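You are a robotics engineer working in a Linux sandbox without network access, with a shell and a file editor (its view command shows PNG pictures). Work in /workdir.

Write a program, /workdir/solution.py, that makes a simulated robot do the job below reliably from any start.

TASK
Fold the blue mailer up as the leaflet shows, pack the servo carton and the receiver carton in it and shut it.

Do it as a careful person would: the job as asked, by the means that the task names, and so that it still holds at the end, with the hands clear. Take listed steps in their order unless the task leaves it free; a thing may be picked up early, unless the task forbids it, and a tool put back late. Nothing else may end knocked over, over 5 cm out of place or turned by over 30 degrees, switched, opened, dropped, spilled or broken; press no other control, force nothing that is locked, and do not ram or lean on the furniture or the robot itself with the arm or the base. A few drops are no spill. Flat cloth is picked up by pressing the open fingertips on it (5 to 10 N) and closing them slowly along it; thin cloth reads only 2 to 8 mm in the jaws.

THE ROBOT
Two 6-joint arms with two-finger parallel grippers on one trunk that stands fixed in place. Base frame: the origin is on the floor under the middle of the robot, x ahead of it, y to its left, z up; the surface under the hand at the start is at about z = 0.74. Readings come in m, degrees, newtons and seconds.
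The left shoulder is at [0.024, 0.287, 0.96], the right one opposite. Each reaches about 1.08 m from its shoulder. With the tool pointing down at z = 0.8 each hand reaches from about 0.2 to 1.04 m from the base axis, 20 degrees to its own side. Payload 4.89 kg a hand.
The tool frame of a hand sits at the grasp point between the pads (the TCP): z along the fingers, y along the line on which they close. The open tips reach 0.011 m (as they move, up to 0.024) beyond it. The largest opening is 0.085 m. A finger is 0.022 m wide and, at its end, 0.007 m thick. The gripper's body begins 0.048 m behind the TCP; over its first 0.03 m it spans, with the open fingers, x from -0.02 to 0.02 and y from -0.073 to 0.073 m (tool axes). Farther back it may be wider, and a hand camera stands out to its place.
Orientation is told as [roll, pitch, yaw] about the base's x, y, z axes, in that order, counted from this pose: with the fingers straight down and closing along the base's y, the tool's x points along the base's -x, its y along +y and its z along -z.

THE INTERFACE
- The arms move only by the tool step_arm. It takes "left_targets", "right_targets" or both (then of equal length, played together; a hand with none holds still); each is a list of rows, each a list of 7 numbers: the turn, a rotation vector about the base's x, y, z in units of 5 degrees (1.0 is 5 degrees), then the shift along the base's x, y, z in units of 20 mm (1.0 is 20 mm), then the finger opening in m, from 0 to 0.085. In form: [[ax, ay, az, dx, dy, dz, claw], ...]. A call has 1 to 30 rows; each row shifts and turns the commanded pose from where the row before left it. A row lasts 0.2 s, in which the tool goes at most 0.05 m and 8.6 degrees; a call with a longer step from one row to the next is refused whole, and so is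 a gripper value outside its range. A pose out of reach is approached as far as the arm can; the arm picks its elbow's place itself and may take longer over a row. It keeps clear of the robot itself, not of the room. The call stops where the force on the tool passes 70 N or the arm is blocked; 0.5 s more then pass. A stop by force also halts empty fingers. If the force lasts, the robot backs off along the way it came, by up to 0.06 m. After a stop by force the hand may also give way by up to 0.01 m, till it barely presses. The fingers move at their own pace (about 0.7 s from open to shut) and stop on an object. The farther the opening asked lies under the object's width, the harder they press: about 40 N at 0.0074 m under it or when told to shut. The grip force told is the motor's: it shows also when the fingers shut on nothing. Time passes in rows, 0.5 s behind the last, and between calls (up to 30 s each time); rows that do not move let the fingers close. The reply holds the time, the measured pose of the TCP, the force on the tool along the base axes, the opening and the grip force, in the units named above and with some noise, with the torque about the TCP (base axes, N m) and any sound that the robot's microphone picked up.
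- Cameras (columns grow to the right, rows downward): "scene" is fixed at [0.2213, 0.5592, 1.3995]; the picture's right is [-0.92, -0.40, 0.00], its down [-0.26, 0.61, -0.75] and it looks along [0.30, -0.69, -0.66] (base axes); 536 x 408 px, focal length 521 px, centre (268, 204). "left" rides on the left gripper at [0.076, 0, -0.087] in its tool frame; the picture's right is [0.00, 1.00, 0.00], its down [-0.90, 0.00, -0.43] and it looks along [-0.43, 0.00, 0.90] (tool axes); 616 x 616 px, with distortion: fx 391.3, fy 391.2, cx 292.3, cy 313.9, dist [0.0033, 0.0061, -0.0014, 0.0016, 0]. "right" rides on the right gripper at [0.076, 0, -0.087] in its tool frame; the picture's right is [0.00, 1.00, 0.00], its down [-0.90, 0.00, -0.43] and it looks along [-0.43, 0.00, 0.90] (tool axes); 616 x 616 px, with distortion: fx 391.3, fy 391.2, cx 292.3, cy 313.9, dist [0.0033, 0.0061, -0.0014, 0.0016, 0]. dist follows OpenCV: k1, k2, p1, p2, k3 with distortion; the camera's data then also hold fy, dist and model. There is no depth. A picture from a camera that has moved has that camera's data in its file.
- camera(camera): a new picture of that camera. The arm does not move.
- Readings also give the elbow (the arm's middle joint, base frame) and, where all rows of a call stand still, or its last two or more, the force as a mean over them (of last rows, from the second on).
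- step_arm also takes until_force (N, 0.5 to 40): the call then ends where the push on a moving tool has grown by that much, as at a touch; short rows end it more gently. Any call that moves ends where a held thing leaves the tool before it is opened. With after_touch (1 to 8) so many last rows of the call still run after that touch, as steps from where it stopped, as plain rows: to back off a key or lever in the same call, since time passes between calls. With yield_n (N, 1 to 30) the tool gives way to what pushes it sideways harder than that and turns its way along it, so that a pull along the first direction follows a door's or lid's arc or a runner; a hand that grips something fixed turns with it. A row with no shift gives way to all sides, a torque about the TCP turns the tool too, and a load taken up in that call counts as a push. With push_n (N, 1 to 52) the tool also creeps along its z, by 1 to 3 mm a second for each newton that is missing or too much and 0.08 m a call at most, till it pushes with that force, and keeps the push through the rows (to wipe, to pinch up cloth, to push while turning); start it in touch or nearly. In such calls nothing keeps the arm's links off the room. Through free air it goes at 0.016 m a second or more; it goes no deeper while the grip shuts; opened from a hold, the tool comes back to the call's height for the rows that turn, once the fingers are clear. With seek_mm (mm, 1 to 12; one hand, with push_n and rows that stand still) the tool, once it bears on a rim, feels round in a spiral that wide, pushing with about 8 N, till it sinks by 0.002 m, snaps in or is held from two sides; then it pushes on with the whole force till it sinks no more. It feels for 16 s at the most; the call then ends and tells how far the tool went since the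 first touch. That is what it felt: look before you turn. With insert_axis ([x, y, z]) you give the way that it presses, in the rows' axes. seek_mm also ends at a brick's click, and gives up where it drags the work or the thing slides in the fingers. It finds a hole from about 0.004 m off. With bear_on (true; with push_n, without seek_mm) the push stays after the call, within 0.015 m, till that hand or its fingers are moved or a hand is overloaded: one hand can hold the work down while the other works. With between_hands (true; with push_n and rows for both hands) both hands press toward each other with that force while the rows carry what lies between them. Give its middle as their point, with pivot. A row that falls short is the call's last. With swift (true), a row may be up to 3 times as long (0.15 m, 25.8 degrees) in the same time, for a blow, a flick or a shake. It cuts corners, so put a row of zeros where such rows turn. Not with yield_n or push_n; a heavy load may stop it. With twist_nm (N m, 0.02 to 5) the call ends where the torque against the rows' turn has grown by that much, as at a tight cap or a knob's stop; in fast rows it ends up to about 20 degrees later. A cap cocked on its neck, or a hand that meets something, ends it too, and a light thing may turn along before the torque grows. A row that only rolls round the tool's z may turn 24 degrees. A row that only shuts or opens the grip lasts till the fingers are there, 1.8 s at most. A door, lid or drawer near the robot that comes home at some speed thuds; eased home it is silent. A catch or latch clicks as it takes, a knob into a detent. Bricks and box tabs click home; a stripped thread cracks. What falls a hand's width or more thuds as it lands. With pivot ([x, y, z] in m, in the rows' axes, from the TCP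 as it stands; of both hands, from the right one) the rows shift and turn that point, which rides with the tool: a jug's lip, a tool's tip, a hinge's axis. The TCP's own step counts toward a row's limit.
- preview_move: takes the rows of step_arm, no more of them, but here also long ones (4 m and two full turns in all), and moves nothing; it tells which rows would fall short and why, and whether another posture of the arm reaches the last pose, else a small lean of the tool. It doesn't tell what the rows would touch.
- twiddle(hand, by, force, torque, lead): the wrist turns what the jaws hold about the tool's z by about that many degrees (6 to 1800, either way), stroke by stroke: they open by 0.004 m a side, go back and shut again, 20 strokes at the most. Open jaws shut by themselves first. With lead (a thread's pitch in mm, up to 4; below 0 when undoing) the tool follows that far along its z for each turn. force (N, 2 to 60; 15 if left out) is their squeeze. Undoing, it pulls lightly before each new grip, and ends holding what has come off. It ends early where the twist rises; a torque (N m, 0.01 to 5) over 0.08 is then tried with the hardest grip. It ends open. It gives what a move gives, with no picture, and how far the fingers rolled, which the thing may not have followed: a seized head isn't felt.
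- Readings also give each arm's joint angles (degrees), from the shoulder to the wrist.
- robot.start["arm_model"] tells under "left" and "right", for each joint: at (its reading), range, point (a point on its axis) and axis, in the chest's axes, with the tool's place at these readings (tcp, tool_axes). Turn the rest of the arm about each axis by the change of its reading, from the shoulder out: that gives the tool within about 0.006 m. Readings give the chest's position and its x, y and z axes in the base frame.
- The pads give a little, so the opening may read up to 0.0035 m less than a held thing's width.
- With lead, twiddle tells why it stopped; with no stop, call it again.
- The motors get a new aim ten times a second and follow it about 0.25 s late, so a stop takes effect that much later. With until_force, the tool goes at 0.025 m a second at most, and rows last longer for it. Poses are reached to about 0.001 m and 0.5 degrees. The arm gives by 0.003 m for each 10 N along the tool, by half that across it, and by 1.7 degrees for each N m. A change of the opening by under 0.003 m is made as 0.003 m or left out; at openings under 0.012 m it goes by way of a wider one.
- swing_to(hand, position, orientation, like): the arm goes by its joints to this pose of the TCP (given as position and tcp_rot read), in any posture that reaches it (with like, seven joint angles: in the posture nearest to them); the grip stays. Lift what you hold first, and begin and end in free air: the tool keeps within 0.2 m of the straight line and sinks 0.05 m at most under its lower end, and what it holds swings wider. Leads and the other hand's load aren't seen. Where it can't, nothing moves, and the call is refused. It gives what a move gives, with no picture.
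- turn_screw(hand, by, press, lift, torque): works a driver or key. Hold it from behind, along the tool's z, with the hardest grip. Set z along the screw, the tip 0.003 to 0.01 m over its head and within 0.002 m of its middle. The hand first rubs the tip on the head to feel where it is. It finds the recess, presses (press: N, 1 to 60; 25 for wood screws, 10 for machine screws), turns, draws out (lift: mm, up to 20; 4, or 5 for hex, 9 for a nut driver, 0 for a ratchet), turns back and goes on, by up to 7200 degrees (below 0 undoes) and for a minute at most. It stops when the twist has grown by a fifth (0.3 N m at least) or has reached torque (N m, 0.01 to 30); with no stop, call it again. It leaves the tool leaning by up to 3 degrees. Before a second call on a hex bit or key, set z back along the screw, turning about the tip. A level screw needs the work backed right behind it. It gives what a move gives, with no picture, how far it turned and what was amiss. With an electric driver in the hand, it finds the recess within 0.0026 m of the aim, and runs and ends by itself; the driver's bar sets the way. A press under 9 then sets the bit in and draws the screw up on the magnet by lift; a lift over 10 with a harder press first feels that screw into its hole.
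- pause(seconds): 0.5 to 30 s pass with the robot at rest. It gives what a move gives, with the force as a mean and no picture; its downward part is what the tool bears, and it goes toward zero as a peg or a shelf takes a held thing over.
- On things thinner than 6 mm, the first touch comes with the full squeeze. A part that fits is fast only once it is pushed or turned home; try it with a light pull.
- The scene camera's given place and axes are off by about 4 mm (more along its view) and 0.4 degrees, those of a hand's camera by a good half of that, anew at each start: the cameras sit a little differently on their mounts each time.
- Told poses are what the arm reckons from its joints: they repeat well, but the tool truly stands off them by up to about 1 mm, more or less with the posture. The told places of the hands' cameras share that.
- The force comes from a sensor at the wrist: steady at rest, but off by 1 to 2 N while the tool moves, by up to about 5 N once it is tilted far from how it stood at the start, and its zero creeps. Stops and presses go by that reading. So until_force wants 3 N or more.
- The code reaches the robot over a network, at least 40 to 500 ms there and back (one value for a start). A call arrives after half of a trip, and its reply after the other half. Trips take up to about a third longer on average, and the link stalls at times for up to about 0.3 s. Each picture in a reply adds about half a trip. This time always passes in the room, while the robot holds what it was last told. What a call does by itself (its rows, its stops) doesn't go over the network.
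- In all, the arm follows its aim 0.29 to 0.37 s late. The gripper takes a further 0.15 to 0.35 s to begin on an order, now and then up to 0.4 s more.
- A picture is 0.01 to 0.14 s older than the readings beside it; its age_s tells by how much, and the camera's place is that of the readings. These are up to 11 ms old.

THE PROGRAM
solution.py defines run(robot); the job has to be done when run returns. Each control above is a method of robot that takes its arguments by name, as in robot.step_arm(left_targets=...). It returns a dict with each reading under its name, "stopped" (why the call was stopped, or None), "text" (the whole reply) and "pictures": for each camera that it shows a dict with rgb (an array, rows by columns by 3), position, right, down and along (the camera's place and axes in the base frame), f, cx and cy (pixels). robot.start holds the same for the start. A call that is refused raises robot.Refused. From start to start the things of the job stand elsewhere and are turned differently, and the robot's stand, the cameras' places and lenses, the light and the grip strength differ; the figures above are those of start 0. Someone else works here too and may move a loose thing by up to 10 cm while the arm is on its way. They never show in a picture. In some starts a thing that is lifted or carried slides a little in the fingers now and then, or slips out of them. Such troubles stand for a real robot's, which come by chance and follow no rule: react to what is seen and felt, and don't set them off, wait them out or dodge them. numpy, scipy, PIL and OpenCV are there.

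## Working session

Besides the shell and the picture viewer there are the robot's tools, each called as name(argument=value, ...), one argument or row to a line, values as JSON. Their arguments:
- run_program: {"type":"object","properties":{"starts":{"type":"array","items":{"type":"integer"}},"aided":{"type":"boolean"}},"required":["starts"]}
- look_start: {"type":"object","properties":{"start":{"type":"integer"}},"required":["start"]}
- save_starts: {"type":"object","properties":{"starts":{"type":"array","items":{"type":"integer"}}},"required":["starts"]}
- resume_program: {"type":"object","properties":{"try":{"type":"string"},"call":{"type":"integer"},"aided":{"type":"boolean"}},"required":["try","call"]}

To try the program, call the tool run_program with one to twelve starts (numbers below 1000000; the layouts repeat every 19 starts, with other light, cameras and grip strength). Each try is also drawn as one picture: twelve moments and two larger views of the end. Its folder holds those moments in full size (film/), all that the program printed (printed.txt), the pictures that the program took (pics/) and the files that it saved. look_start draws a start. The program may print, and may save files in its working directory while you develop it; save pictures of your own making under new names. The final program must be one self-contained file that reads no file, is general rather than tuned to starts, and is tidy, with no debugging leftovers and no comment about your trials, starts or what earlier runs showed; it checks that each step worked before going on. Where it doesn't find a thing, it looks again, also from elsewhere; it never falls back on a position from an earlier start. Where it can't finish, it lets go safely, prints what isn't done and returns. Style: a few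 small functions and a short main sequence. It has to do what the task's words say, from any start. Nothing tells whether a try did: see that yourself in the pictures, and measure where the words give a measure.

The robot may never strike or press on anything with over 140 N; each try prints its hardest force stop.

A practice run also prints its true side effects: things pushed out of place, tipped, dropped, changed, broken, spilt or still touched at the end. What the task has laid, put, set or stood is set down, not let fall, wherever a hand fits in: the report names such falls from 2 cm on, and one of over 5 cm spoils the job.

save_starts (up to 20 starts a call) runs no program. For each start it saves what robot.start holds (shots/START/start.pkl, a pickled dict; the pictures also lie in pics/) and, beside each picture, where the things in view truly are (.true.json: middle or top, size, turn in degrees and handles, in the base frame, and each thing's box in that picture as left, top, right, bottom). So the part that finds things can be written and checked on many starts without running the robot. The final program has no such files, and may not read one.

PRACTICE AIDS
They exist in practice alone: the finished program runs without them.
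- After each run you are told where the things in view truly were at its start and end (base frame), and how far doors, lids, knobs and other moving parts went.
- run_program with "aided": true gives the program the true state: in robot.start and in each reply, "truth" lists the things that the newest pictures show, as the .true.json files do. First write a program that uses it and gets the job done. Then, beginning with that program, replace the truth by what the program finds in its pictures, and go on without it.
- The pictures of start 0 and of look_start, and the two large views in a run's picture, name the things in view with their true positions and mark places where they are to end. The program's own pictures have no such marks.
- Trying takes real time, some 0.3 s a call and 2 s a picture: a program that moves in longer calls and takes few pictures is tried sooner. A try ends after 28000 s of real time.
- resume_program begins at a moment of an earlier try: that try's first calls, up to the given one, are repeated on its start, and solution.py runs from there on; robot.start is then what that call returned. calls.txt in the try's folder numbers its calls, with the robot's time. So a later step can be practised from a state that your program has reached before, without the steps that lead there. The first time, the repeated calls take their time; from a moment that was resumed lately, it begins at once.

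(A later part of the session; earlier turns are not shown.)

```bash
cd /workdir; ls -R runs/002_start3; head -c 1500 runs/002_start3/printed.txt; cat runs/002_start3/calls.txt
```

```text
runs/002_start3:
calls.txt
film
film.png
pics
printed.txt
solution.py

runs/002_start3/film:
00_0s.png
01_0s.png
02_6s.png
03_6s.png
04_12s.png
05_12s.png
06_18s.png
07_18s.png
08_20s.png
09_20s.png
10_20s.png
11_20s.png

runs/002_start3/pics:
000_left.json
000_left.png
000_right.json
000_right.png
000_scene.json
000_scene.png
003_right.json
003_right.png
006_right.json
006_right.png
008_right.json
008_right.png
010_right.json
010_right.png
012_right.json
012_right.png
015_right.json
015_right.png
017_right.json
017_right.png
019_right.json
019_right.png
022_right.json
022_right.png
024_right.json
024_right.png
025_scene.json
025_scene.png
time_s: 1.9
left_position: [0.5501, 0.4498, 1.0992]
left_tcp_rot: [-0.1, -0.2, 0.0]
left_ft_force: [0.7, 0.2, -0.7]
left_moment: [-0.01, 0.11, 0.0]
left_opening: 0.0851
left_finger_force: 0.1
left_joint angles: [-19.4, -2.4, 0.0, 98.8, 96.5, 89.8, -19.4]
left_elbow: [0.0452, 0.407, 1.385]
right_position: [0.6434, -0.2413, 1.0323]
right_tcp_rot: [0.0, 0.0, 0.0]
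right_ft_force: [0.3, 0.3, 0.4]
right_moment: [-0.05, 0.06, 0.01]
right_opening: 0.0851
right_finger_force: 0.2
right_joint angles: [4.3, 15.7, 0.0, 88.3, 104.0, 90.0, 4.3]
right_elbow: [0.1739, -0.404, 1.1 1.9 s step_arm
2 3.8 s step_arm
3 3.9 s camera
4 5.7 s step_arm
5 5.7 s camera
6 7.0 s step_arm
7 7.1 s camera
8 9.0 s step_arm
9 9.0 s camera
10 10.4 s step_arm
11 10.5 s camera
12 12.2 s step_arm
13 12.3 s camera
14 13.6 s step_arm
15 13.7 s camera
16 15.8 s step_arm
17 15.9 s camera
18 17.8 s step_arm
19 17.8 s camera
20 19.4 s step_arm
21 19.5 s camera
22 19.6 s camera
```

View /workdir/runs/002_start3/film.png

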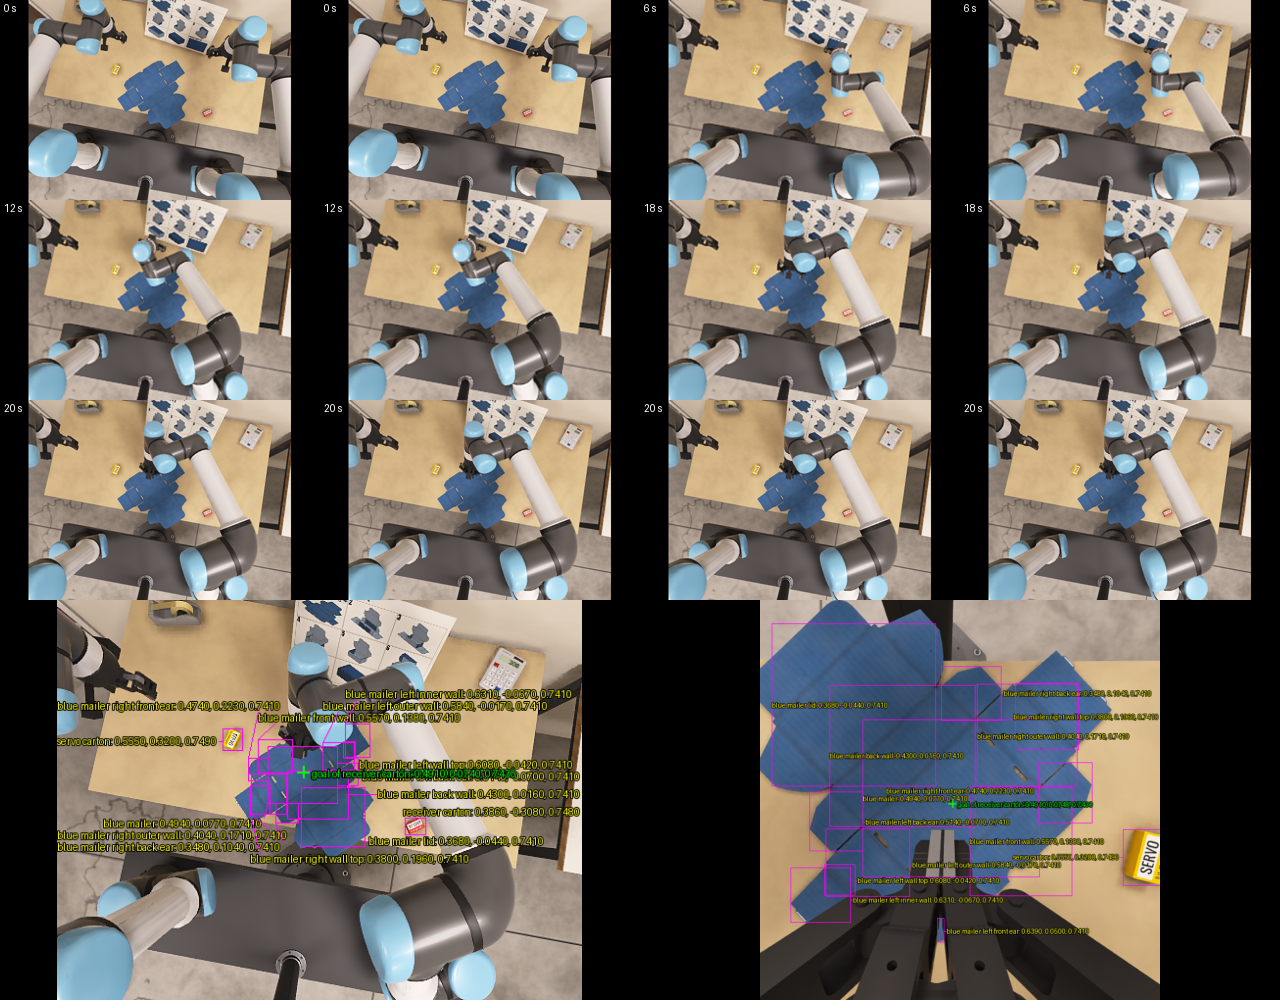

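```bash
cd /workdir; cat > dev/mont.py <<'E'
import cv2,sys,numpy as np,glob,os
def mont(files,out,cols=3,size=None,flip=False,label=True):
    ims=[]
    for f in files:
        im=cv2.imread(f)
        if flip and 'scene' not in f: im=np.ascontiguousarray(im[::-1,::-1])
        if size:
            s=size/max(im.shape[:2]); im=cv2.resize(im,None,fx=s,fy=s,interpolation=cv2.INTER_AREA if s<1 else cv2.INTER_CUBIC)
        if label: cv2.putText(im,os.path.basename(f)[:-4],(4,16),0,0.55,(0,0,255),2)
        ims.append(im)
    H=max(i.shape[0] for i in ims);W=max(i.shape[1] for i in ims)
    rows=(len(ims)+cols-1)//cols
    M=np.zeros((H*rows,W*cols,3),np.uint8)
    for k,im in enumerate(ims): M[k//cols*H:k//cols*H+im.shape[0],k%cols*W:k%cols*W+im.shape[1]]=im
    cv2.imwrite(out,M)
if __name__=='__main__':
    mont(sys.argv[5:],sys.argv[1],int(sys.argv[2]),int(sys.argv[3]) or None,int(sys.argv[4]))
E
p=runs/002_start3/pics; python3 dev/mont.py dev/m.png 3 0 1 $p/{017,012,008,015,010,006}_right.png;  python3 dev/mont.py dev/m1.png 3 0 1 $p/{003,019,022}_right.png
```

```text
(no output)
```

View /workdir/dev/m.png

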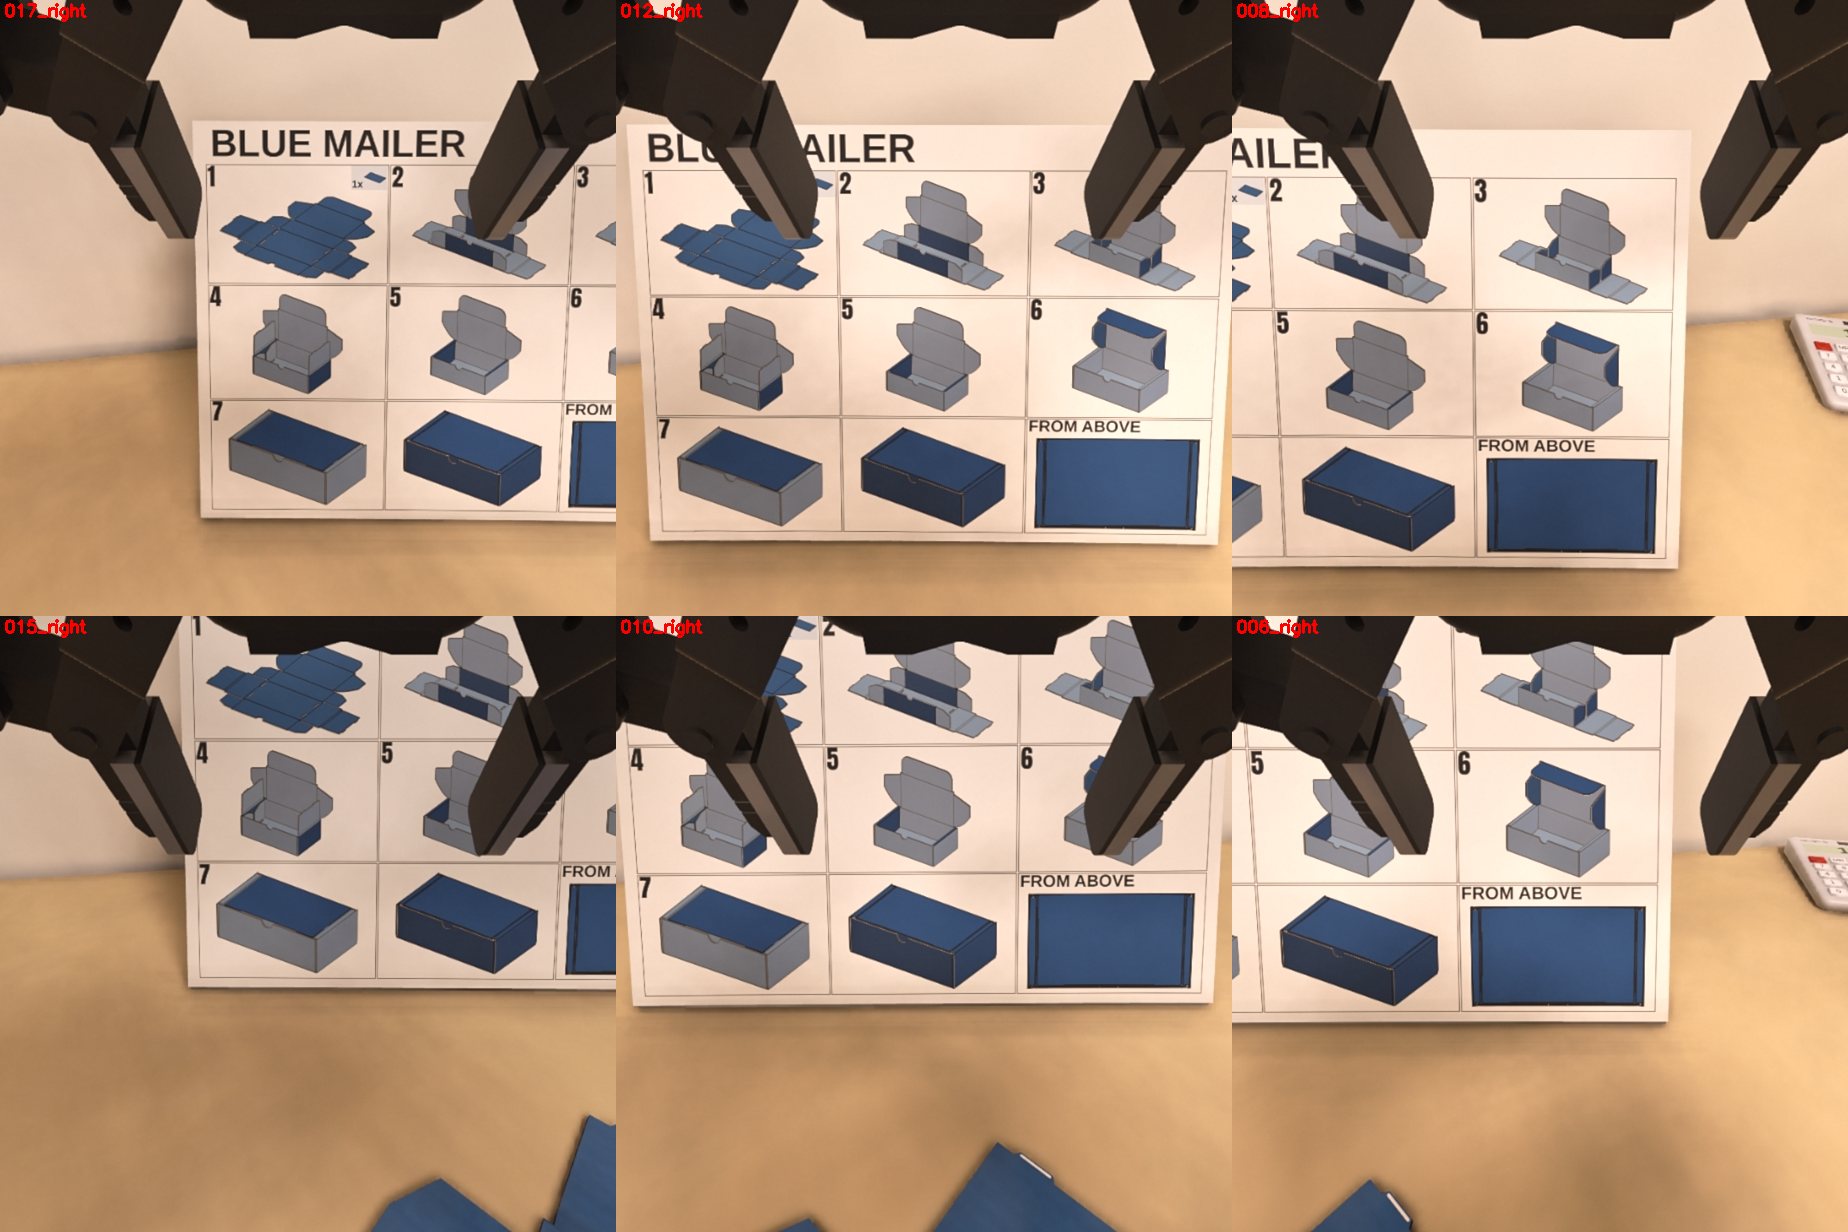

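View /workdir/dev/m1.png

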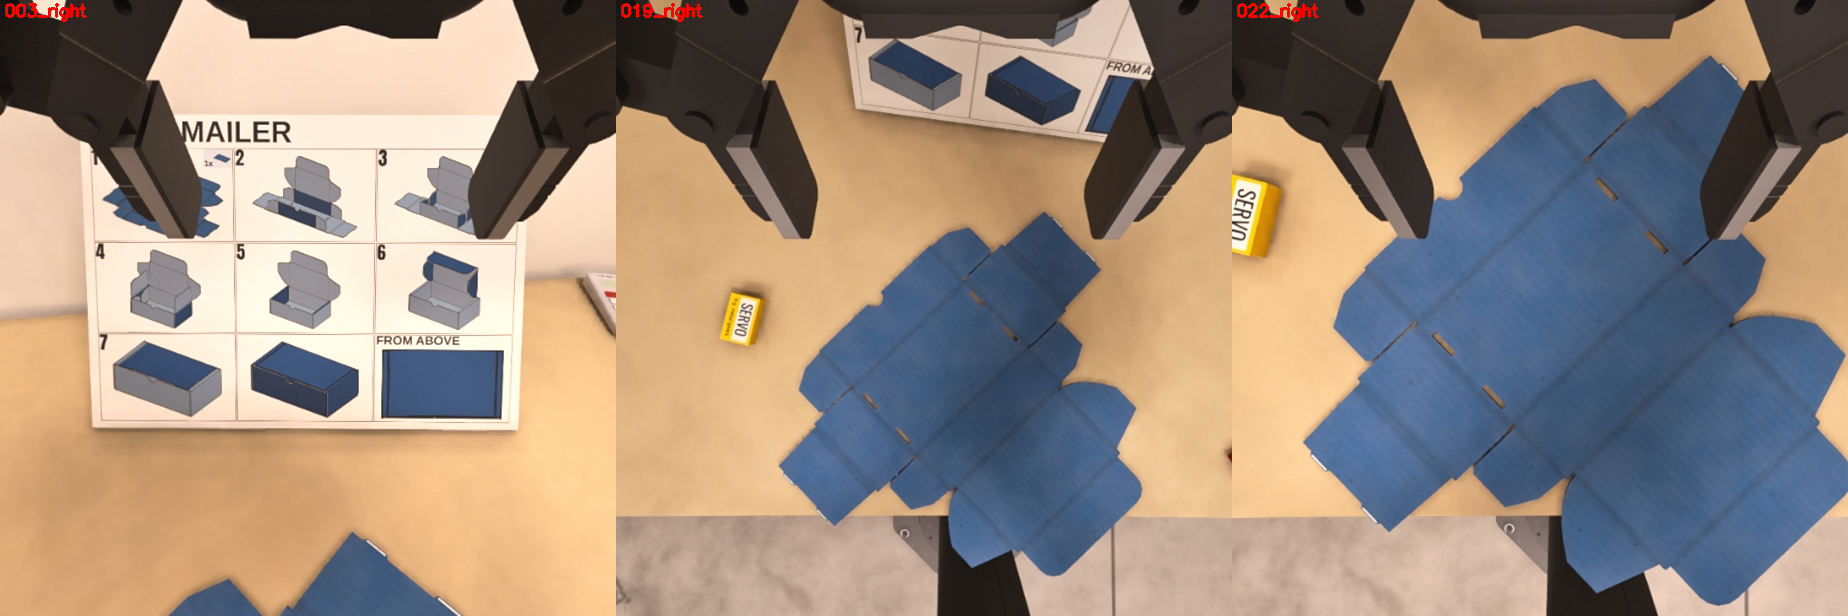

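```bash
cd /workdir; cat > dev/rect.py <<'E'
import cv2,json,numpy as np
def load(f):
    c=json.load(open(f+'.json')); c['rgb']=cv2.imread(f+'.png')[:,:,::-1].copy(); return c
def project(c,P):
    d=np.asarray(P,float)-np.array(c['position'])
    z=d@np.array(c['along']); x=d@np.array(c['right'])/z; y=d@np.array(c['down'])/z
    if 'dist' in c:
        k1,k2,p1,p2,k3=c['dist']; r=x*x+y*y; g=1+k1*r+k2*r*r+k3*r**3
        x,y=x*g+2*p1*x*y+p2*(r+2*x*x),y*g+p1*(r+2*y*y)+2*p2*x*y
    return np.stack([c['f']*x+c['cx'],c.get('fy',c['f'])*y+c['cy']],-1)
def rectify(c,o,yaw,z,xr,yr,res):
    a=np.radians(yaw); ex=np.array([np.cos(a),np.sin(a),0]); ey=np.array([-np.sin(a),np.cos(a),0])
    X,Y=np.meshgrid(np.arange(xr[0],xr[1],res),np.arange(yr[1],yr[0],-res))
    P=np.array([o[0],o[1],z])+X[...,None]*ex+Y[...,None]*ey
    uv=project(c,P).astype(np.float32)
    return cv2.remap(c['rgb'],uv[...,0],uv[...,1],cv2.INTER_CUBIC)
if __name__=='__main__':
    c=load('runs/002_start3/pics/022_right')
    im=rectify(c,[0.494,0.077],134,0.743,(-0.25,0.25),(-0.14,0.31),1/3000)[:,:,::-1].copy()
    im=np.clip(im*1.5,0,255).astype(np.uint8)
    for x in range(-240,250,20):
        cv2.putText(im,str(x),(int((x+250)*3)-12,12),0,0.4,(0,0,0),1)
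        for y in range(-140,310,20): cv2.circle(im,(int((x+250)*3),int((310-y)*3)),1,(0,0,255),-1)
    for y in range(-140,310,20): cv2.putText(im,str(y),(0,int((310-y)*3)+4),0,0.4,(0,0,0),1)
    cv2.imwrite('dev/m.png',im)
E
python3 dev/rect.py; python3 - <<'E'
import json,numpy as np
acc={}
for i in range(19):
    T={}
    for c in ['scene','left','right']:
        for t in json.load(open(f'/workdir/shots/{i}/pics/000_{c}.true.json'))['things']: T[t['name']]=t
    m=T['blue mailer']; a=np.radians(m['yaw']); R=np.array([[np.cos(a),np.sin(a),0],[-np.sin(a),np.cos(a),0],[0,0,1]])
    for n,t in T.items():
        if n.startswith('blue mailer '):
            for k in ('centre','pivot','top'):
                if k in t: acc.setdefault((n,k),[]).append(R@(np.array(t[k])-m['centre']))
            if 'handles' in t: acc.setdefault((n,'handle'),[]).append(R@(np.array(t['handles'][0])-m['centre']))
for k in sorted(acc): print(k,len(acc[k]),np.round(np.mean(acc[k],0)*1000,1),np.round(np.std(acc[k],0)*1000,1))
E
```

```text
('blue mailer back wall', 'centre') 14 [ 0.2 88.1  0. ] [0.6 0.4 0. ]
('blue mailer back wall', 'pivot') 14 [ 0.2 56.4  0. ] [0.4 0.5 0. ]
('blue mailer front wall', 'centre') 10 [ -0.2 -87.7   0. ] [0.7 0.3 0. ]
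('blue mailer front wall', 'pivot') 10 [ -0.1 -56.6   0. ] [0.5 0.3 0. ]
('blue mailer inside', 'top') 19 [0.1 3.9 2. ] [0.4 0.4 0. ]
('blue mailer left back ear', 'centre') 16 [-119.8   87.     0. ] [0.6 0.6 0. ]
('blue mailer left back ear', 'handle') 16 [-139.1   83.     0. ] [0.6 0.9 0. ]
('blue mailer left back ear', 'pivot') 16 [-94.6  88.8   0. ] [0.6 0.6 0. ]
('blue mailer left front ear', 'centre') 11 [-120.1  -86.4    0. ] [0.4 0.6 0. ]
('blue mailer left front ear', 'handle') 11 [-139.5  -82.4    0. ] [0.5 0.8 0. ]
('blue mailer left front ear', 'pivot') 11 [-95.  -88.6   0. ] [0.5 0.5 0. ]
('blue mailer left inner wall', 'centre') 17 [-199.1    0.4    0. ] [0.4 1.  0. ]
('blue mailer left inner wall', 'handle') 17 [-222.4    0.4    0. ] [0.4 1.1 0. ]
('blue mailer left inner wall', 'pivot') 17 [-168.1    0.3    0. ] [0.5 0.9 0. ]
('blue mailer left lid wing', 'centre') 14 [-109.8  175.2    0. ] [0.9 0.6 0. ]
('blue mailer left lid wing', 'handle') 14 [-132.5  186.4    0. ] [1.1 0.8 0. ]
('blue mailer left lid wing', 'pivot') 14 [-86.6 173.    0. ] [0.9 0.6 0. ]
('blue mailer left outer wall', 'centre') 15 [-130.2    0.3    0. ] [0.4 0.6 0. ]
('blue mailer left outer wall', 'pivot') 15 [-98.2   0.3   0. ] [0.3 0.5 0. ]
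('blue mailer left wall top', 'centre') 17 [-164.9    0.2    0. ] [0.5 0.8 0. ]
('blue mailer left wall top', 'pivot') 17 [-161.3    0.2    0. ] [0.3 0.9 0. ]
('blue mailer lid', 'centre') 10 [1.000e-01 1.742e+02 0.000e+00] [1.1 0.3 0. ]
('blue mailer lid', 'pivot') 10 [1.000e-01 1.193e+02 0.000e+00] [0.7 0.3 0. ]
('blue mailer right back ear', 'centre') 14 [120.2  86.4   0. ] [0.7 0.5 0. ]
('blue mailer right back ear', 'handle') 14 [139.5  82.5   0. ] [0.5 0.7 0. ]
('blue mailer right back ear', 'pivot') 14 [95.1 88.5  0. ] [0.6 0.4 0. ]
('blue mailer right front ear', 'centre') 16 [119.7 -86.9   0. ] [0.5 0.6 0. ]
('blue mailer right front ear', 'handle') 16 [139.3 -83.1   0. ] [0.4 0.6 0. ]
('blue mailer right front ear', 'pivot') 16 [ 94.8 -89.1   0. ] [0.6 0.4 0. ]
('blue mailer right inner wall', 'centre') 16 [199.3  -0.5   0. ] [0.4 0.8 0. ]
('blue mailer right inner wall', 'handle') 16 [222.5  -0.3   0. ] [0.4 1.  0. ]
('blue mailer right inner wall', 'pivot') 16 [168.   -0.5   0. ] [0.4 0.7 0. ]
('blue mailer right lid wing', 'centre') 12 [110.8 174.4   0. ] [0.6 0.4 0. ]
('blue mailer right lid wing', 'handle') 12 [133.5 185.9   0. ] [0.4 0.5 0. ]
('blue mailer right lid wing', 'pivot') 12 [ 87.6 172.7   0. ] [0.6 0.5 0. ]
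('blue mailer right outer wall', 'centre') 17 [130.   -0.4   0. ] [0.4 0.7 0. ]
('blue mailer right outer wall', 'pivot') 17 [98.3 -0.3  0. ] [0.4 0.5 0. ]
('blue mailer right wall top', 'centre') 17 [164.7  -0.4   0. ] [0.3 0.7 0. ]
('blue mailer right wall top', 'pivot') 17 [161.3  -0.4   0. ] [0.4 0.7 0. ]
('blue mailer tuck flap', 'centre') 8 [  0.6 257.1   0. ] [1.1 0.5 0. ]
('blue mailer tuck flap', 'handle') 8 [  0.3 277.4   0. ] [1.3 0.1 0. ]
('blue mailer tuck flap', 'pivot') 8 [  0.5 229.1   0. ] [1.2 0.5 0. ]
```

View /workdir/dev/m.png

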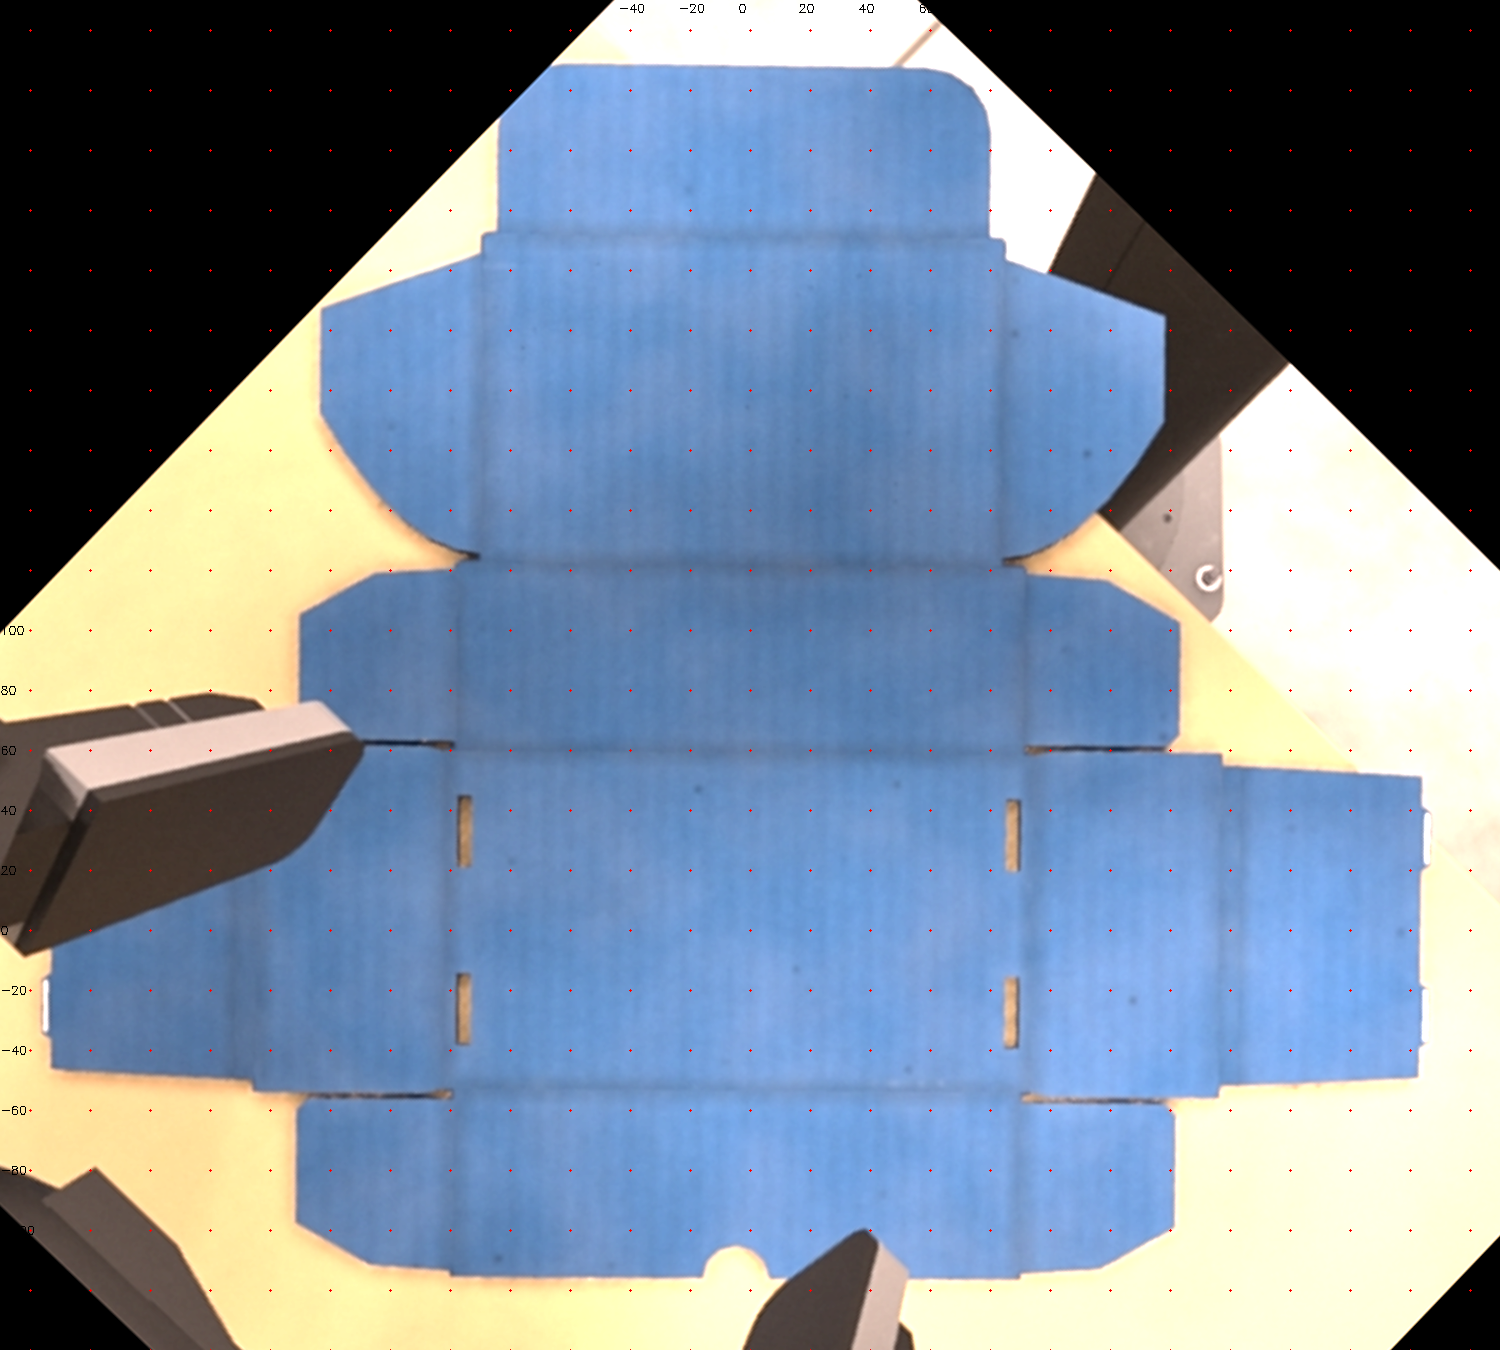

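```bash
cd /workdir; cat > dev/lib.py <<'E'
import numpy as np, time, pickle, os
from scipy.spatial.transform import Rotation as Rot
R0=np.diag([-1.,1,-1])
A=lambda *a: np.array(a,float)
def unit(v): v=np.asarray(v,float); return v/np.linalg.norm(v)
def rot(rpy): return Rot.from_euler('xyz',rpy,degrees=True).as_matrix()@R0
def rv(axis,deg): return Rot.from_rotvec(unit(axis)*deg,degrees=True).as_matrix()
def ori(z,x):
    z=unit(z); x=unit(np.asarray(x,float)-z*np.dot(x,z)); return np.stack([x,np.cross(z,x),z],1)
def tiplen(o):
    # reach of the tips beyond the TCP at opening o
    y=0.037-(0.085-o)/2
    return 0.011+np.sqrt(0.0575**2-y*y)-0.044
SHORT={'front wall':'F','back wall':'B','lid':'lid','tuck flap':'tuck'}
for s in ('left','right'):
    for k,v in {'front ear':'fe','back ear':'be','outer wall':'out','wall top':'top','inner wall':'in','lid wing':'wing'}.items(): SHORT[s+' '+k]=s[0].upper()+v
class Bot:
    def __init__(s,robot):
        s.robot=robot; s.r=robot.start; s.cmd={}; s.claw={}; s.T={}; s.n=0
        for h in ('left','right'): s.sync(h); s.claw[h]=min(0.085,s.r[h+'_opening'])
        s.o=A(0,0,0); s.M=np.eye(3); s.note(s.r); s.verbose=True
    def sync(s,h): s.cmd[h]=s.meas(h)
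    def meas(s,h): return np.array(s.r[h+'_position']),rot(s.r[h+'_tcp_rot'])
    def note(s,r):
        s.r={**s.r,**r}; s.fresh=set()
        t=r.get('truth') or []
        if isinstance(t,dict): t=t['things']
        for x in t: s.T[x['name']]=x; s.fresh.add(x['name'])
    def frame(s):
        m=s.T['blue mailer']; s.o=A(*m['centre'][:2],0.74); s.M=rv((0,0,1),m['yaw'])
    def W(s,p): return s.o+s.M@np.asarray(p,float)/1000
    def L(s,p): return s.M.T@(np.asarray(p)-s.o)*1000
    def tip(s,h):
        p,R=s.meas(h); return s.L(p+R[:,2]*tiplen(s.r[h+'_opening']))
    def F(s,h): return s.M.T@np.array(s.r[h+'_ft_force'])
    def angles(s):
        m=s.T['blue mailer']
        return ' '.join(f"{v}={s.T['blue mailer '+k]['now']:.0f}" for k,v in SHORT.items() if 'blue mailer '+k in s.fresh and abs(s.T['blue mailer '+k]['now'])>0.5)+f" | M {np.round(s.L(m['centre']),1)} yaw {m['yaw']} tilt {m['tilt']}"
    def log(s,tag=''):
        print(f"#{s.n} t={s.r['time_s']} {tag}",' '.join(f"{h[0]}:{np.round(s.tip(h),1)} F{np.round(s.F(h),1)} o{s.r[h+'_opening']*1000:.1f}" for h in ('left','right')),s.angles(),s.r['stopped'] or '',flush=True)
    def cam(s,c):
        r=s.robot.camera(camera=c); s.n+=1; s.note(r); return r['pictures'][c]
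    def pause(s,t):
        s.note(s.robot.pause(seconds=t)); s.n+=1
    def pose(s,p,R,o=0.0,at=None):
        R=s.M@R; return (s.W(p)-R[:,2]*tiplen(o if at is None else at),R,o)
    def cur(s,h):
        p,R=s.cmd[h]; return s.L(p+R[:,2]*tiplen(s.claw[h])),s.M.T@R
    def move(s,left=None,right=None,v=0.03,w=7,tag='',**kw):
        paths={h:(p if isinstance(p,list) else [p]) for h,p in (('left',left),('right',right)) if p is not None}
        N=max(map(len,paths.values())); rows={h:[] for h in paths}; cur={h:s.cmd[h] for h in paths}; trail={h:[] for h in paths}
        for i in range(N):
            seg={}
            for h,P in paths.items():
                p,R,o=P[min(i,len(P)-1)]
                seg[h]=(p-cur[h][0],Rot.from_matrix(R@cur[h][1].T).as_rotvec(degrees=True),o); cur[h]=(p,R)
            n=max(1,int(np.ceil(max(max(np.linalg.norm(d)/v,np.linalg.norm(a)/w) for d,a,o in seg.values()))))
            for h,(d,a,o) in seg.items(): rows[h]+=[[*(a/5/n),*(d/0.02/n),float(o)]]*n
        n=len(next(iter(rows.values())))
        for i in range(0,n,30):
            r=s.robot.step_arm(**{h+'_targets':[[float(x) for x in q] for q in R[i:i+30]] for h,R in rows.items()},**kw); s.n+=1; s.note(r)
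            extra=[l for l in r['text'].split('\n') if not any(l.startswith(k) for k in ('time_s','left_','right_','chest')) and 'joints allow' not in l]
            if extra: print('   >>',extra)
            if r['stopped']: break
        for h in paths:
            s.claw[h]=rows[h][-1][6]
            if r['stopped'] or 'push_n' in kw or 'yield_n' in kw: s.sync(h)
            else: s.cmd[h]=cur[h]
        if s.verbose: s.log(tag)
        return r
E
cat > solution.py <<'E'
import sys; sys.path.insert(0,'/workdir/dev')
from lib import *
def run(robot):
    b=Bot(robot); b.frame(); P=b.pose
    Rl=ori((0.45,0,-1),(0,1,0)); Rr=ori((0,0,-1),(1,0,0))
    b.move(left=P((-70,10,60),Rl),right=P((60,-130,60),Rr))
    b.pause(1); b.log()
    b.move(left=P((-70,10,15),Rl),right=P((60,-130,10),Rr))
    b.pause(1); b.log()
    b.move(left=P((-70,10,-5),Rl),until_force=5,v=0.002)
    b.pause(1); b.log()
    p,_=b.cur('left'); b.move(left=P(p-A(0,0,3),Rl))
    b.move(right=P((60,-130,-5),Rr),until_force=4,v=0.002)
    b.pause(1); b.log()
    p,_=b.cur('right'); b.move(right=P(p+A(0,0,1.2),Rr)); p,_=b.cur('right')
    b.move(right=P(p+A(0,12,0),Rr),until_force=5,v=0.001)
    b.pause(1); b.log(); b.cam('right'); b.cam('left'); b.cam('scene')
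    p,_=b.cur('right')
    for a in (2,5,10,15,20,30,40,50,60):
        t=np.radians(a)
        b.move(right=P(p+A(0,62.5*(1-np.cos(t))+0.5,62.5*np.sin(t)*min(1,35/a)),Rr),v=0.003,tag=str(a))
    b.cam('right'); b.cam('left'); b.cam('scene')
    b.move(right=P((60,-140,40),Rr),v=0.01)
    b.pause(5); b.log(); b.pause(20); b.log()
E
```

```text
(no output)
```

run_program(
  starts=[1],
  aided=true,
)

```text
start 1: the program ran to its end; ended at 69 s after 30 calls; force stops 0; side effects: none; picture: runs/003_start1/film.png
truly, at the start (base frame, m): blue mailer middle [0.58, -0.047, 0.741], turned -93.0 degrees; servo carton middle [0.626, 0.366, 0.749], turned -173.0 degrees; blue mailer inside top [0.584, -0.047, 0.743], turned -93.0 degrees; receiver carton middle [0.716, -0.247, 0.748], turned 23.0 degrees; blue mailer right inner wall middle [0.568, -0.245, 0.741], turned to 0.0 degrees (shut 90.0, open 0.0); blue mailer right wall top middle [0.57, -0.211, 0.741], turned to 0.0 degrees (shut 90.0, open 0.0); blue mailer right outer wall middle [0.572, -0.176, 0.741], turned to -0.0 degrees (shut 90.0, open 0.0); blue mailer right back ear middle [0.66, -0.172, 0.741], turned to 0.0 degrees (shut 90.0, open 0.0); blue mailer right front ear middle [0.487, -0.161, 0.741], turned to -0.0 degrees (shut 90.0, open 0.0); blue mailer left inner wall middle [0.592, 0.152, 0.741], turned to 0.0 degrees (shut 90.0, open 0.0); blue mailer right lid wing middle [0.748, -0.167, 0.741], turned to 0.0 degrees (shut 90.0, open 0.0); blue mailer left wall top middle [0.59, 0.118, 0.741], turned to 0.0 degrees (shut 90.0, open 0.0); blue mailer back wall middle [0.668, -0.052, 0.741], turned to -0.0 degrees (shut 90.0, open 0.0); blue mailer left outer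 wall middle [0.588, 0.083, 0.741], turned to -0.0 degrees (shut 90.0, open 0.0); blue mailer front wall middle [0.493, -0.041, 0.741], turned to 0.0 degrees (shut 90.0, open 0.0); blue mailer left front ear middle [0.501, 0.078, 0.741], turned to -0.0 degrees (shut 90.0, open 0.0)
truly, at the end (base frame, m): blue mailer middle [0.58, -0.047, 0.741], turned -93.0 degrees; servo carton middle [0.626, 0.366, 0.749], turned -173.0 degrees; blue mailer inside top [0.584, -0.047, 0.743], turned -93.0 degrees; blue mailer left outer wall middle [0.588, 0.083, 0.741], turned to -0.0 degrees (shut 90.0, open 0.0); blue mailer left wall top middle [0.59, 0.118, 0.741], turned to 0.0 degrees (shut 90.0, open 0.0); blue mailer left back ear middle [0.674, 0.068, 0.741], turned to -0.0 degrees (shut 90.0, open 0.0); blue mailer right front ear middle [0.487, -0.161, 0.741], turned to 0.0 degrees (shut 90.0, open 0.0); blue mailer left front ear middle [0.501, 0.078, 0.741], turned to -0.0 degrees (shut 90.0, open 0.0); blue mailer left inner wall middle [0.592, 0.152, 0.741], turned to 0.0 degrees (shut 90.0, open 0.0); blue mailer front wall middle [0.493, -0.041, 0.741], turned to -0.0 degrees (shut 90.0, open 0.0); blue mailer back wall middle [0.668, -0.052, 0.741], turned to -0.0 degrees (shut 90.0, open 0.0); blue mailer right outer wall middle [0.572, -0.176, 0.741], turned to -0.0 degrees (shut 90.0, open 0.0); blue mailer left lid wing middle [0.761, 0.053, 0.741], turned to 0.0 degrees (shut 90.0, open 0.0); blue mailer right wall top middle [0.57, -0.211, 0.741], turned to 0.0 degrees (shut 90.0, open 0.0); blue mailer lid middle [0.754, -0.057, 0.741], turned to 0.0 degrees (shut 90.0, open 0.0); blue mailer right inner wall middle [0.568, -0.245, 0.741], turned to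 0.0 degrees (shut 90.0, open 0.0)
truly, parts that move: blue mailer right inner wall turns from 90 (shut) to 0 (open) degrees: 0 at the start, 0 to 0 on the way, 0 at the end; blue mailer right wall top turns from 90 (shut) to 0 (open) degrees: 0 at the start, 0 to 0 on the way, 0 at the end; blue mailer right outer wall turns from 90 (shut) to 0 (open) degrees: -0 at the start, -0 to -0 on the way, -0 at the end; blue mailer right back ear turns from 90 (shut) to 0 (open) degrees: 0 at the start, 0 to 0 on the way, 0 at the end; blue mailer right front ear turns from 90 (shut) to 0 (open) degrees: -0 at the start, -0 to -0 on the way, 0 at the end; blue mailer left inner wall turns from 90 (shut) to 0 (open) degrees: 0 at the start, 0 to 0 on the way, 0 at the end; blue mailer right lid wing turns from 90 (shut) to 0 (open) degrees: 0 at the start, 0 to 0 on the way, 0 at the end; blue mailer left wall top turns from 90 (shut) to 0 (open) degrees: 0 at the start, 0 to 0 on the way, 0 at the end
lt 0 
#7 t=16.1  l:[-90.2   7.1  10.6] F[-0.1  0.4  0.5] o0.0 r:[  65.2 -123.2   18. ] F[ 0.5 -0.1  0.4] o0.0  | M [0. 0. 1.] yaw -93.0 tilt 0 
#8 t=18.5  l:[-90.2   7.1  10.6] F[-0.   0.5  0.8] o0.0 r:[  65.3 -123.1    2.4] F[ 0.4 -0.5  1.3] o0.0  | M [0. 0. 1.] yaw -93.0 tilt 0 
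#9 t=20.2  l:[-90.2   7.1  10.6] F[-0.   0.3  0.7] o0.0 r:[  65.2 -123.     2.4] F[ 0.  -0.3  0.9] o0.0  | M [0. 0. 1.] yaw -93.0 tilt 0 
#10 t=21.2  l:[-90.2   7.1  10.6] F[-0.   0.4  0.8] o0.0 r:[  65.3 -123.1    3.3] F[ 0.2 -0.1  0. ] o0.0  | M [0. 0. 1.] yaw -93.0 tilt 0 
#11 t=24.5  l:[-90.2   7.1  10.6] F[0.  0.  0.8] o0.0 r:[  65.6 -110.9    3.7] F[ 0.4 -0.4  0.1] o0.0  | M [0. 0. 1.] yaw -93.0 tilt 0 
#12 t=26.2  l:[-90.2   7.1  10.6] F[0.1 0.3 0.8] o0.0 r:[  65.5 -111.     3.8] F[ 0.3 -0.1  0.4] o0.0  | M [0. 0. 1.] yaw -93.0 tilt 0 
#16 t=28.0 2 l:[-90.2   7.1  10.6] F[-0.1  0.4  0.6] o0.0 r:[  65.3 -111.3    5.9] F[ 0.3 -0.3 -0.3] o0.0  | M [0. 0. 1.] yaw -93.0 tilt 0 
#17 t=29.3 5 l:[-90.2   7.1  10.6] F[-0.2  0.3  0.8] o0.0 r:[  65.2 -110.2    8.8] F[ 0.2  0.  -0.3] o0.0  | M [0. 0. 1.] yaw -93.0 tilt 0 
#18 t=30.5 10 l:[-90.2   7.1  10.6] F[-0.   0.3  0.8] o0.0 r:[  65.2 -110.2   14. ] F[-0.1 -0.1  0. ] o0.0  | M [0. 0. 1.] yaw -93.0 tilt 0 
#19 t=31.7 15 l:[-90.2   7.1  10.6] F[-0.2  0.5  0.7] o0.0 r:[  65.5 -108.1   20. ] F[ 0.1 -0.3 -0.4] o0.0  | M [0. 0. 1.] yaw -93.0 tilt 0 
#20 t=33.0 20 l:[-90.2   7.1  10.6] F[-0.   0.3  0.5] o0.0 r:[  65.2 -106.9   24.4] F[ 0.  -0.3 -0.1] o0.0  | M [0. 0. 1.] yaw -93.0 tilt 0 
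#21 t=34.6 30 l:[-90.2   7.1  10.6] F[-0.   0.3  0.7] o0.0 r:[  66.  -102.8   34.8] F[ 0.2 -0.3 -0.4] o0.0  | M [0. 0. 1.] yaw -93.0 tilt 0 
#22 t=36.1 40 l:[-90.2   7.1  10.6] F[-0.1  0.4  0.7] o0.0 r:[ 65.2 -96.1  38.8] F[ 0.2  0.  -0.3] o0.0  | M [0. 0. 1.] yaw -93.0 tilt 0 
#23 t=37.5 50 l:[-90.2   7.1  10.6] F[0.1 0.3 0.8] o0.0 r:[ 65.7 -88.2  37.5] F[ 0.3 -0.5  0.1] o0.0  | M [0. 0. 1.] yaw -93.0 tilt 0 
#24 t=39.2 60 l:[-90.2   7.1  10.6] F[0.1 0.5 0.5] o0.0 r:[ 65.4 -79.7  35.8] F[ 0.1 -0.5 -0.2] o0.0  | M [0. 0. 1.] yaw -93.0 tilt 0 
#28 t=42.1  l:[-90.2   7.1  10.6] F[-0.   0.5  0.6] o0.0 r:[  65.4 -132.9   47.1] F[ 0.3  0.1 -0.1] o0.0  | M [0. 0. 1.] yaw -93.0 tilt 0 
#29 t=47.8  l:[-90.2   7.1  10.6] F[-0.1  0.4  0.7] o0.0 r:[  65.4 -132.9   47.1] F[ 0.3  0.1 -0.2] o0.0  | M [0. 0. 1.] yaw -93.0 tilt 0 
#30 t=68.5  l:[-90.2   7.1  10.6] F[-0.   0.4  0.5] o0.0 r:[  65.4 -132.9   47.1] F[ 0.5  0.1 -0.2] o0.0  | M [0. 0. 1.] yaw -93.0 tilt 0
```

```bash
cd /workdir; head -14 runs/003_start1/printed.txt | cut -c1-400; p=runs/003_start1/pics; ls $p | tr '\n' ' '; python3 dev/mont.py dev/m.png 3 0 1 $(ls $p/*.png | sed -n 4,6p)
```

```text
   >> ['left hand out of reach, approached as far as the arm can: row 25 (row 25: joint 6 at its end (1 is at the shoulder); short by 0.013 m and 7.0 degrees)']
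#1 t=5.8  l:[-89.9   6.7  78.2] F[-0.5 -0.2  0.3] o0.0 r:[  65.1 -123.8   67.5] F[ 0.3 -0.1 -0.1] o0.0  | M [0. 0. 1.] yaw -93.0 tilt 0 
#2 t=7.5  l:[-89.9   6.6  78.3] F[-0.5  0.3  0.5] o0.0 r:[  65.1 -123.3   67.7] F[0.5 0.2 0. ] o0.0  | M [0. 0. 1.] yaw -93.0 tilt 0 
#3 t=8.7  l:[-90.    6.9  33.4] F[-0.5  0.6  1.1] o0.0 r:[  65.1 -123.1   18. ] F[ 0.5 -0.1  0.3] o0.0  | M [0. 0. 1.] yaw -93.0 tilt 0 
#4 t=10.4  l:[-90.1   7.1  33.4] F[-0.5  0.4  0.9] o0.0 r:[  65.2 -123.1   18. ] F[ 0.5 -0.3  0.4] o0.0  | M [0. 0. 1.] yaw -93.0 tilt 0 
#5 t=13.4  l:[-90.1   7.   13.7] F[-0.3  0.7  0.4] o0.0 r:[  65.2 -123.2   18. ] F[ 0.3 -0.2  0.6] o0.0  | M [0. 0. 1.] yaw -93.0 tilt 0 
#6 t=15.1  l:[-90.1   7.   13.7] F[-0.4  0.7  0.5] o0.0 r:[  65.2 -123.2   18. ] F[ 0.6 -0.3  0.3] o0.0  | M [0. 0. 1.] yaw -93.0 tilt 0 
#7 t=16.1  l:[-90.2   7.1  10.6] F[-0.1  0.4  0.5] o0.0 r:[  65.2 -123.2   18. ] F[ 0.5 -0.1  0.4] o0.0  | M [0. 0. 1.] yaw -93.0 tilt 0 
#8 t=18.5  l:[-90.2   7.1  10.6] F[-0.   0.5  0.8] o0.0 r:[  65.3 -123.1    2.4] F[ 0.4 -0.5  1.3] o0.0  | M [0. 0. 1.] yaw -93.0 tilt 0 
#9 t=20.2  l:[-90.2   7.1  10.6] F[-0.   0.3  0.7] o0.0 r:[  65.2 -123.     2.4] F[ 0.  -0.3  0.9] o0.0  | M [0. 0. 1.] yaw -93.0 tilt 0 
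#10 t=21.2  l:[-90.2   7.1  10.6] F[-0.   0.4  0.8] o0.0 r:[  65.3 -123.1    3.3] F[ 0.2 -0.1  0. ] o0.0  | M [0. 0. 1.] yaw -93.0 tilt 0 
#11 t=24.5  l:[-90.2   7.1  10.6] F[0.  0.  0.8] o0.0 r:[  65.6 -110.9    3.7] F[ 0.4 -0.4  0.1] o0.0  | M [0. 0. 1.] yaw -93.0 tilt 0 
#12 t=26.2  l:[-90.2   7.1  10.6] F[0.1 0.3 0.8] o0.0 r:[  65.5 -111.     3.8] F[ 0.3 -0.1  0.4] o0.0  | M [0. 0. 1.] yaw -93.0 tilt 0 
#16 t=28.0 2 l:[-90.2   7.1  10.6] F[-0.1  0.4  0.6] o0.0 r:[  65.3 -111.3    5.9] F[ 0.3 -0.3 -0.3] o0.0  | M [0. 0. 1.] yaw -93.0 tilt 0 
000_left.json 000_left.png 000_right.json 000_right.png 000_scene.json 000_scene.png 017_right.json 017_right.png 018_left.json 018_left.png 019_scene.json 019_scene.png 031_right.json 031_right.png 032_left.json 032_left.png 033_scene.json 033_scene.png 
```

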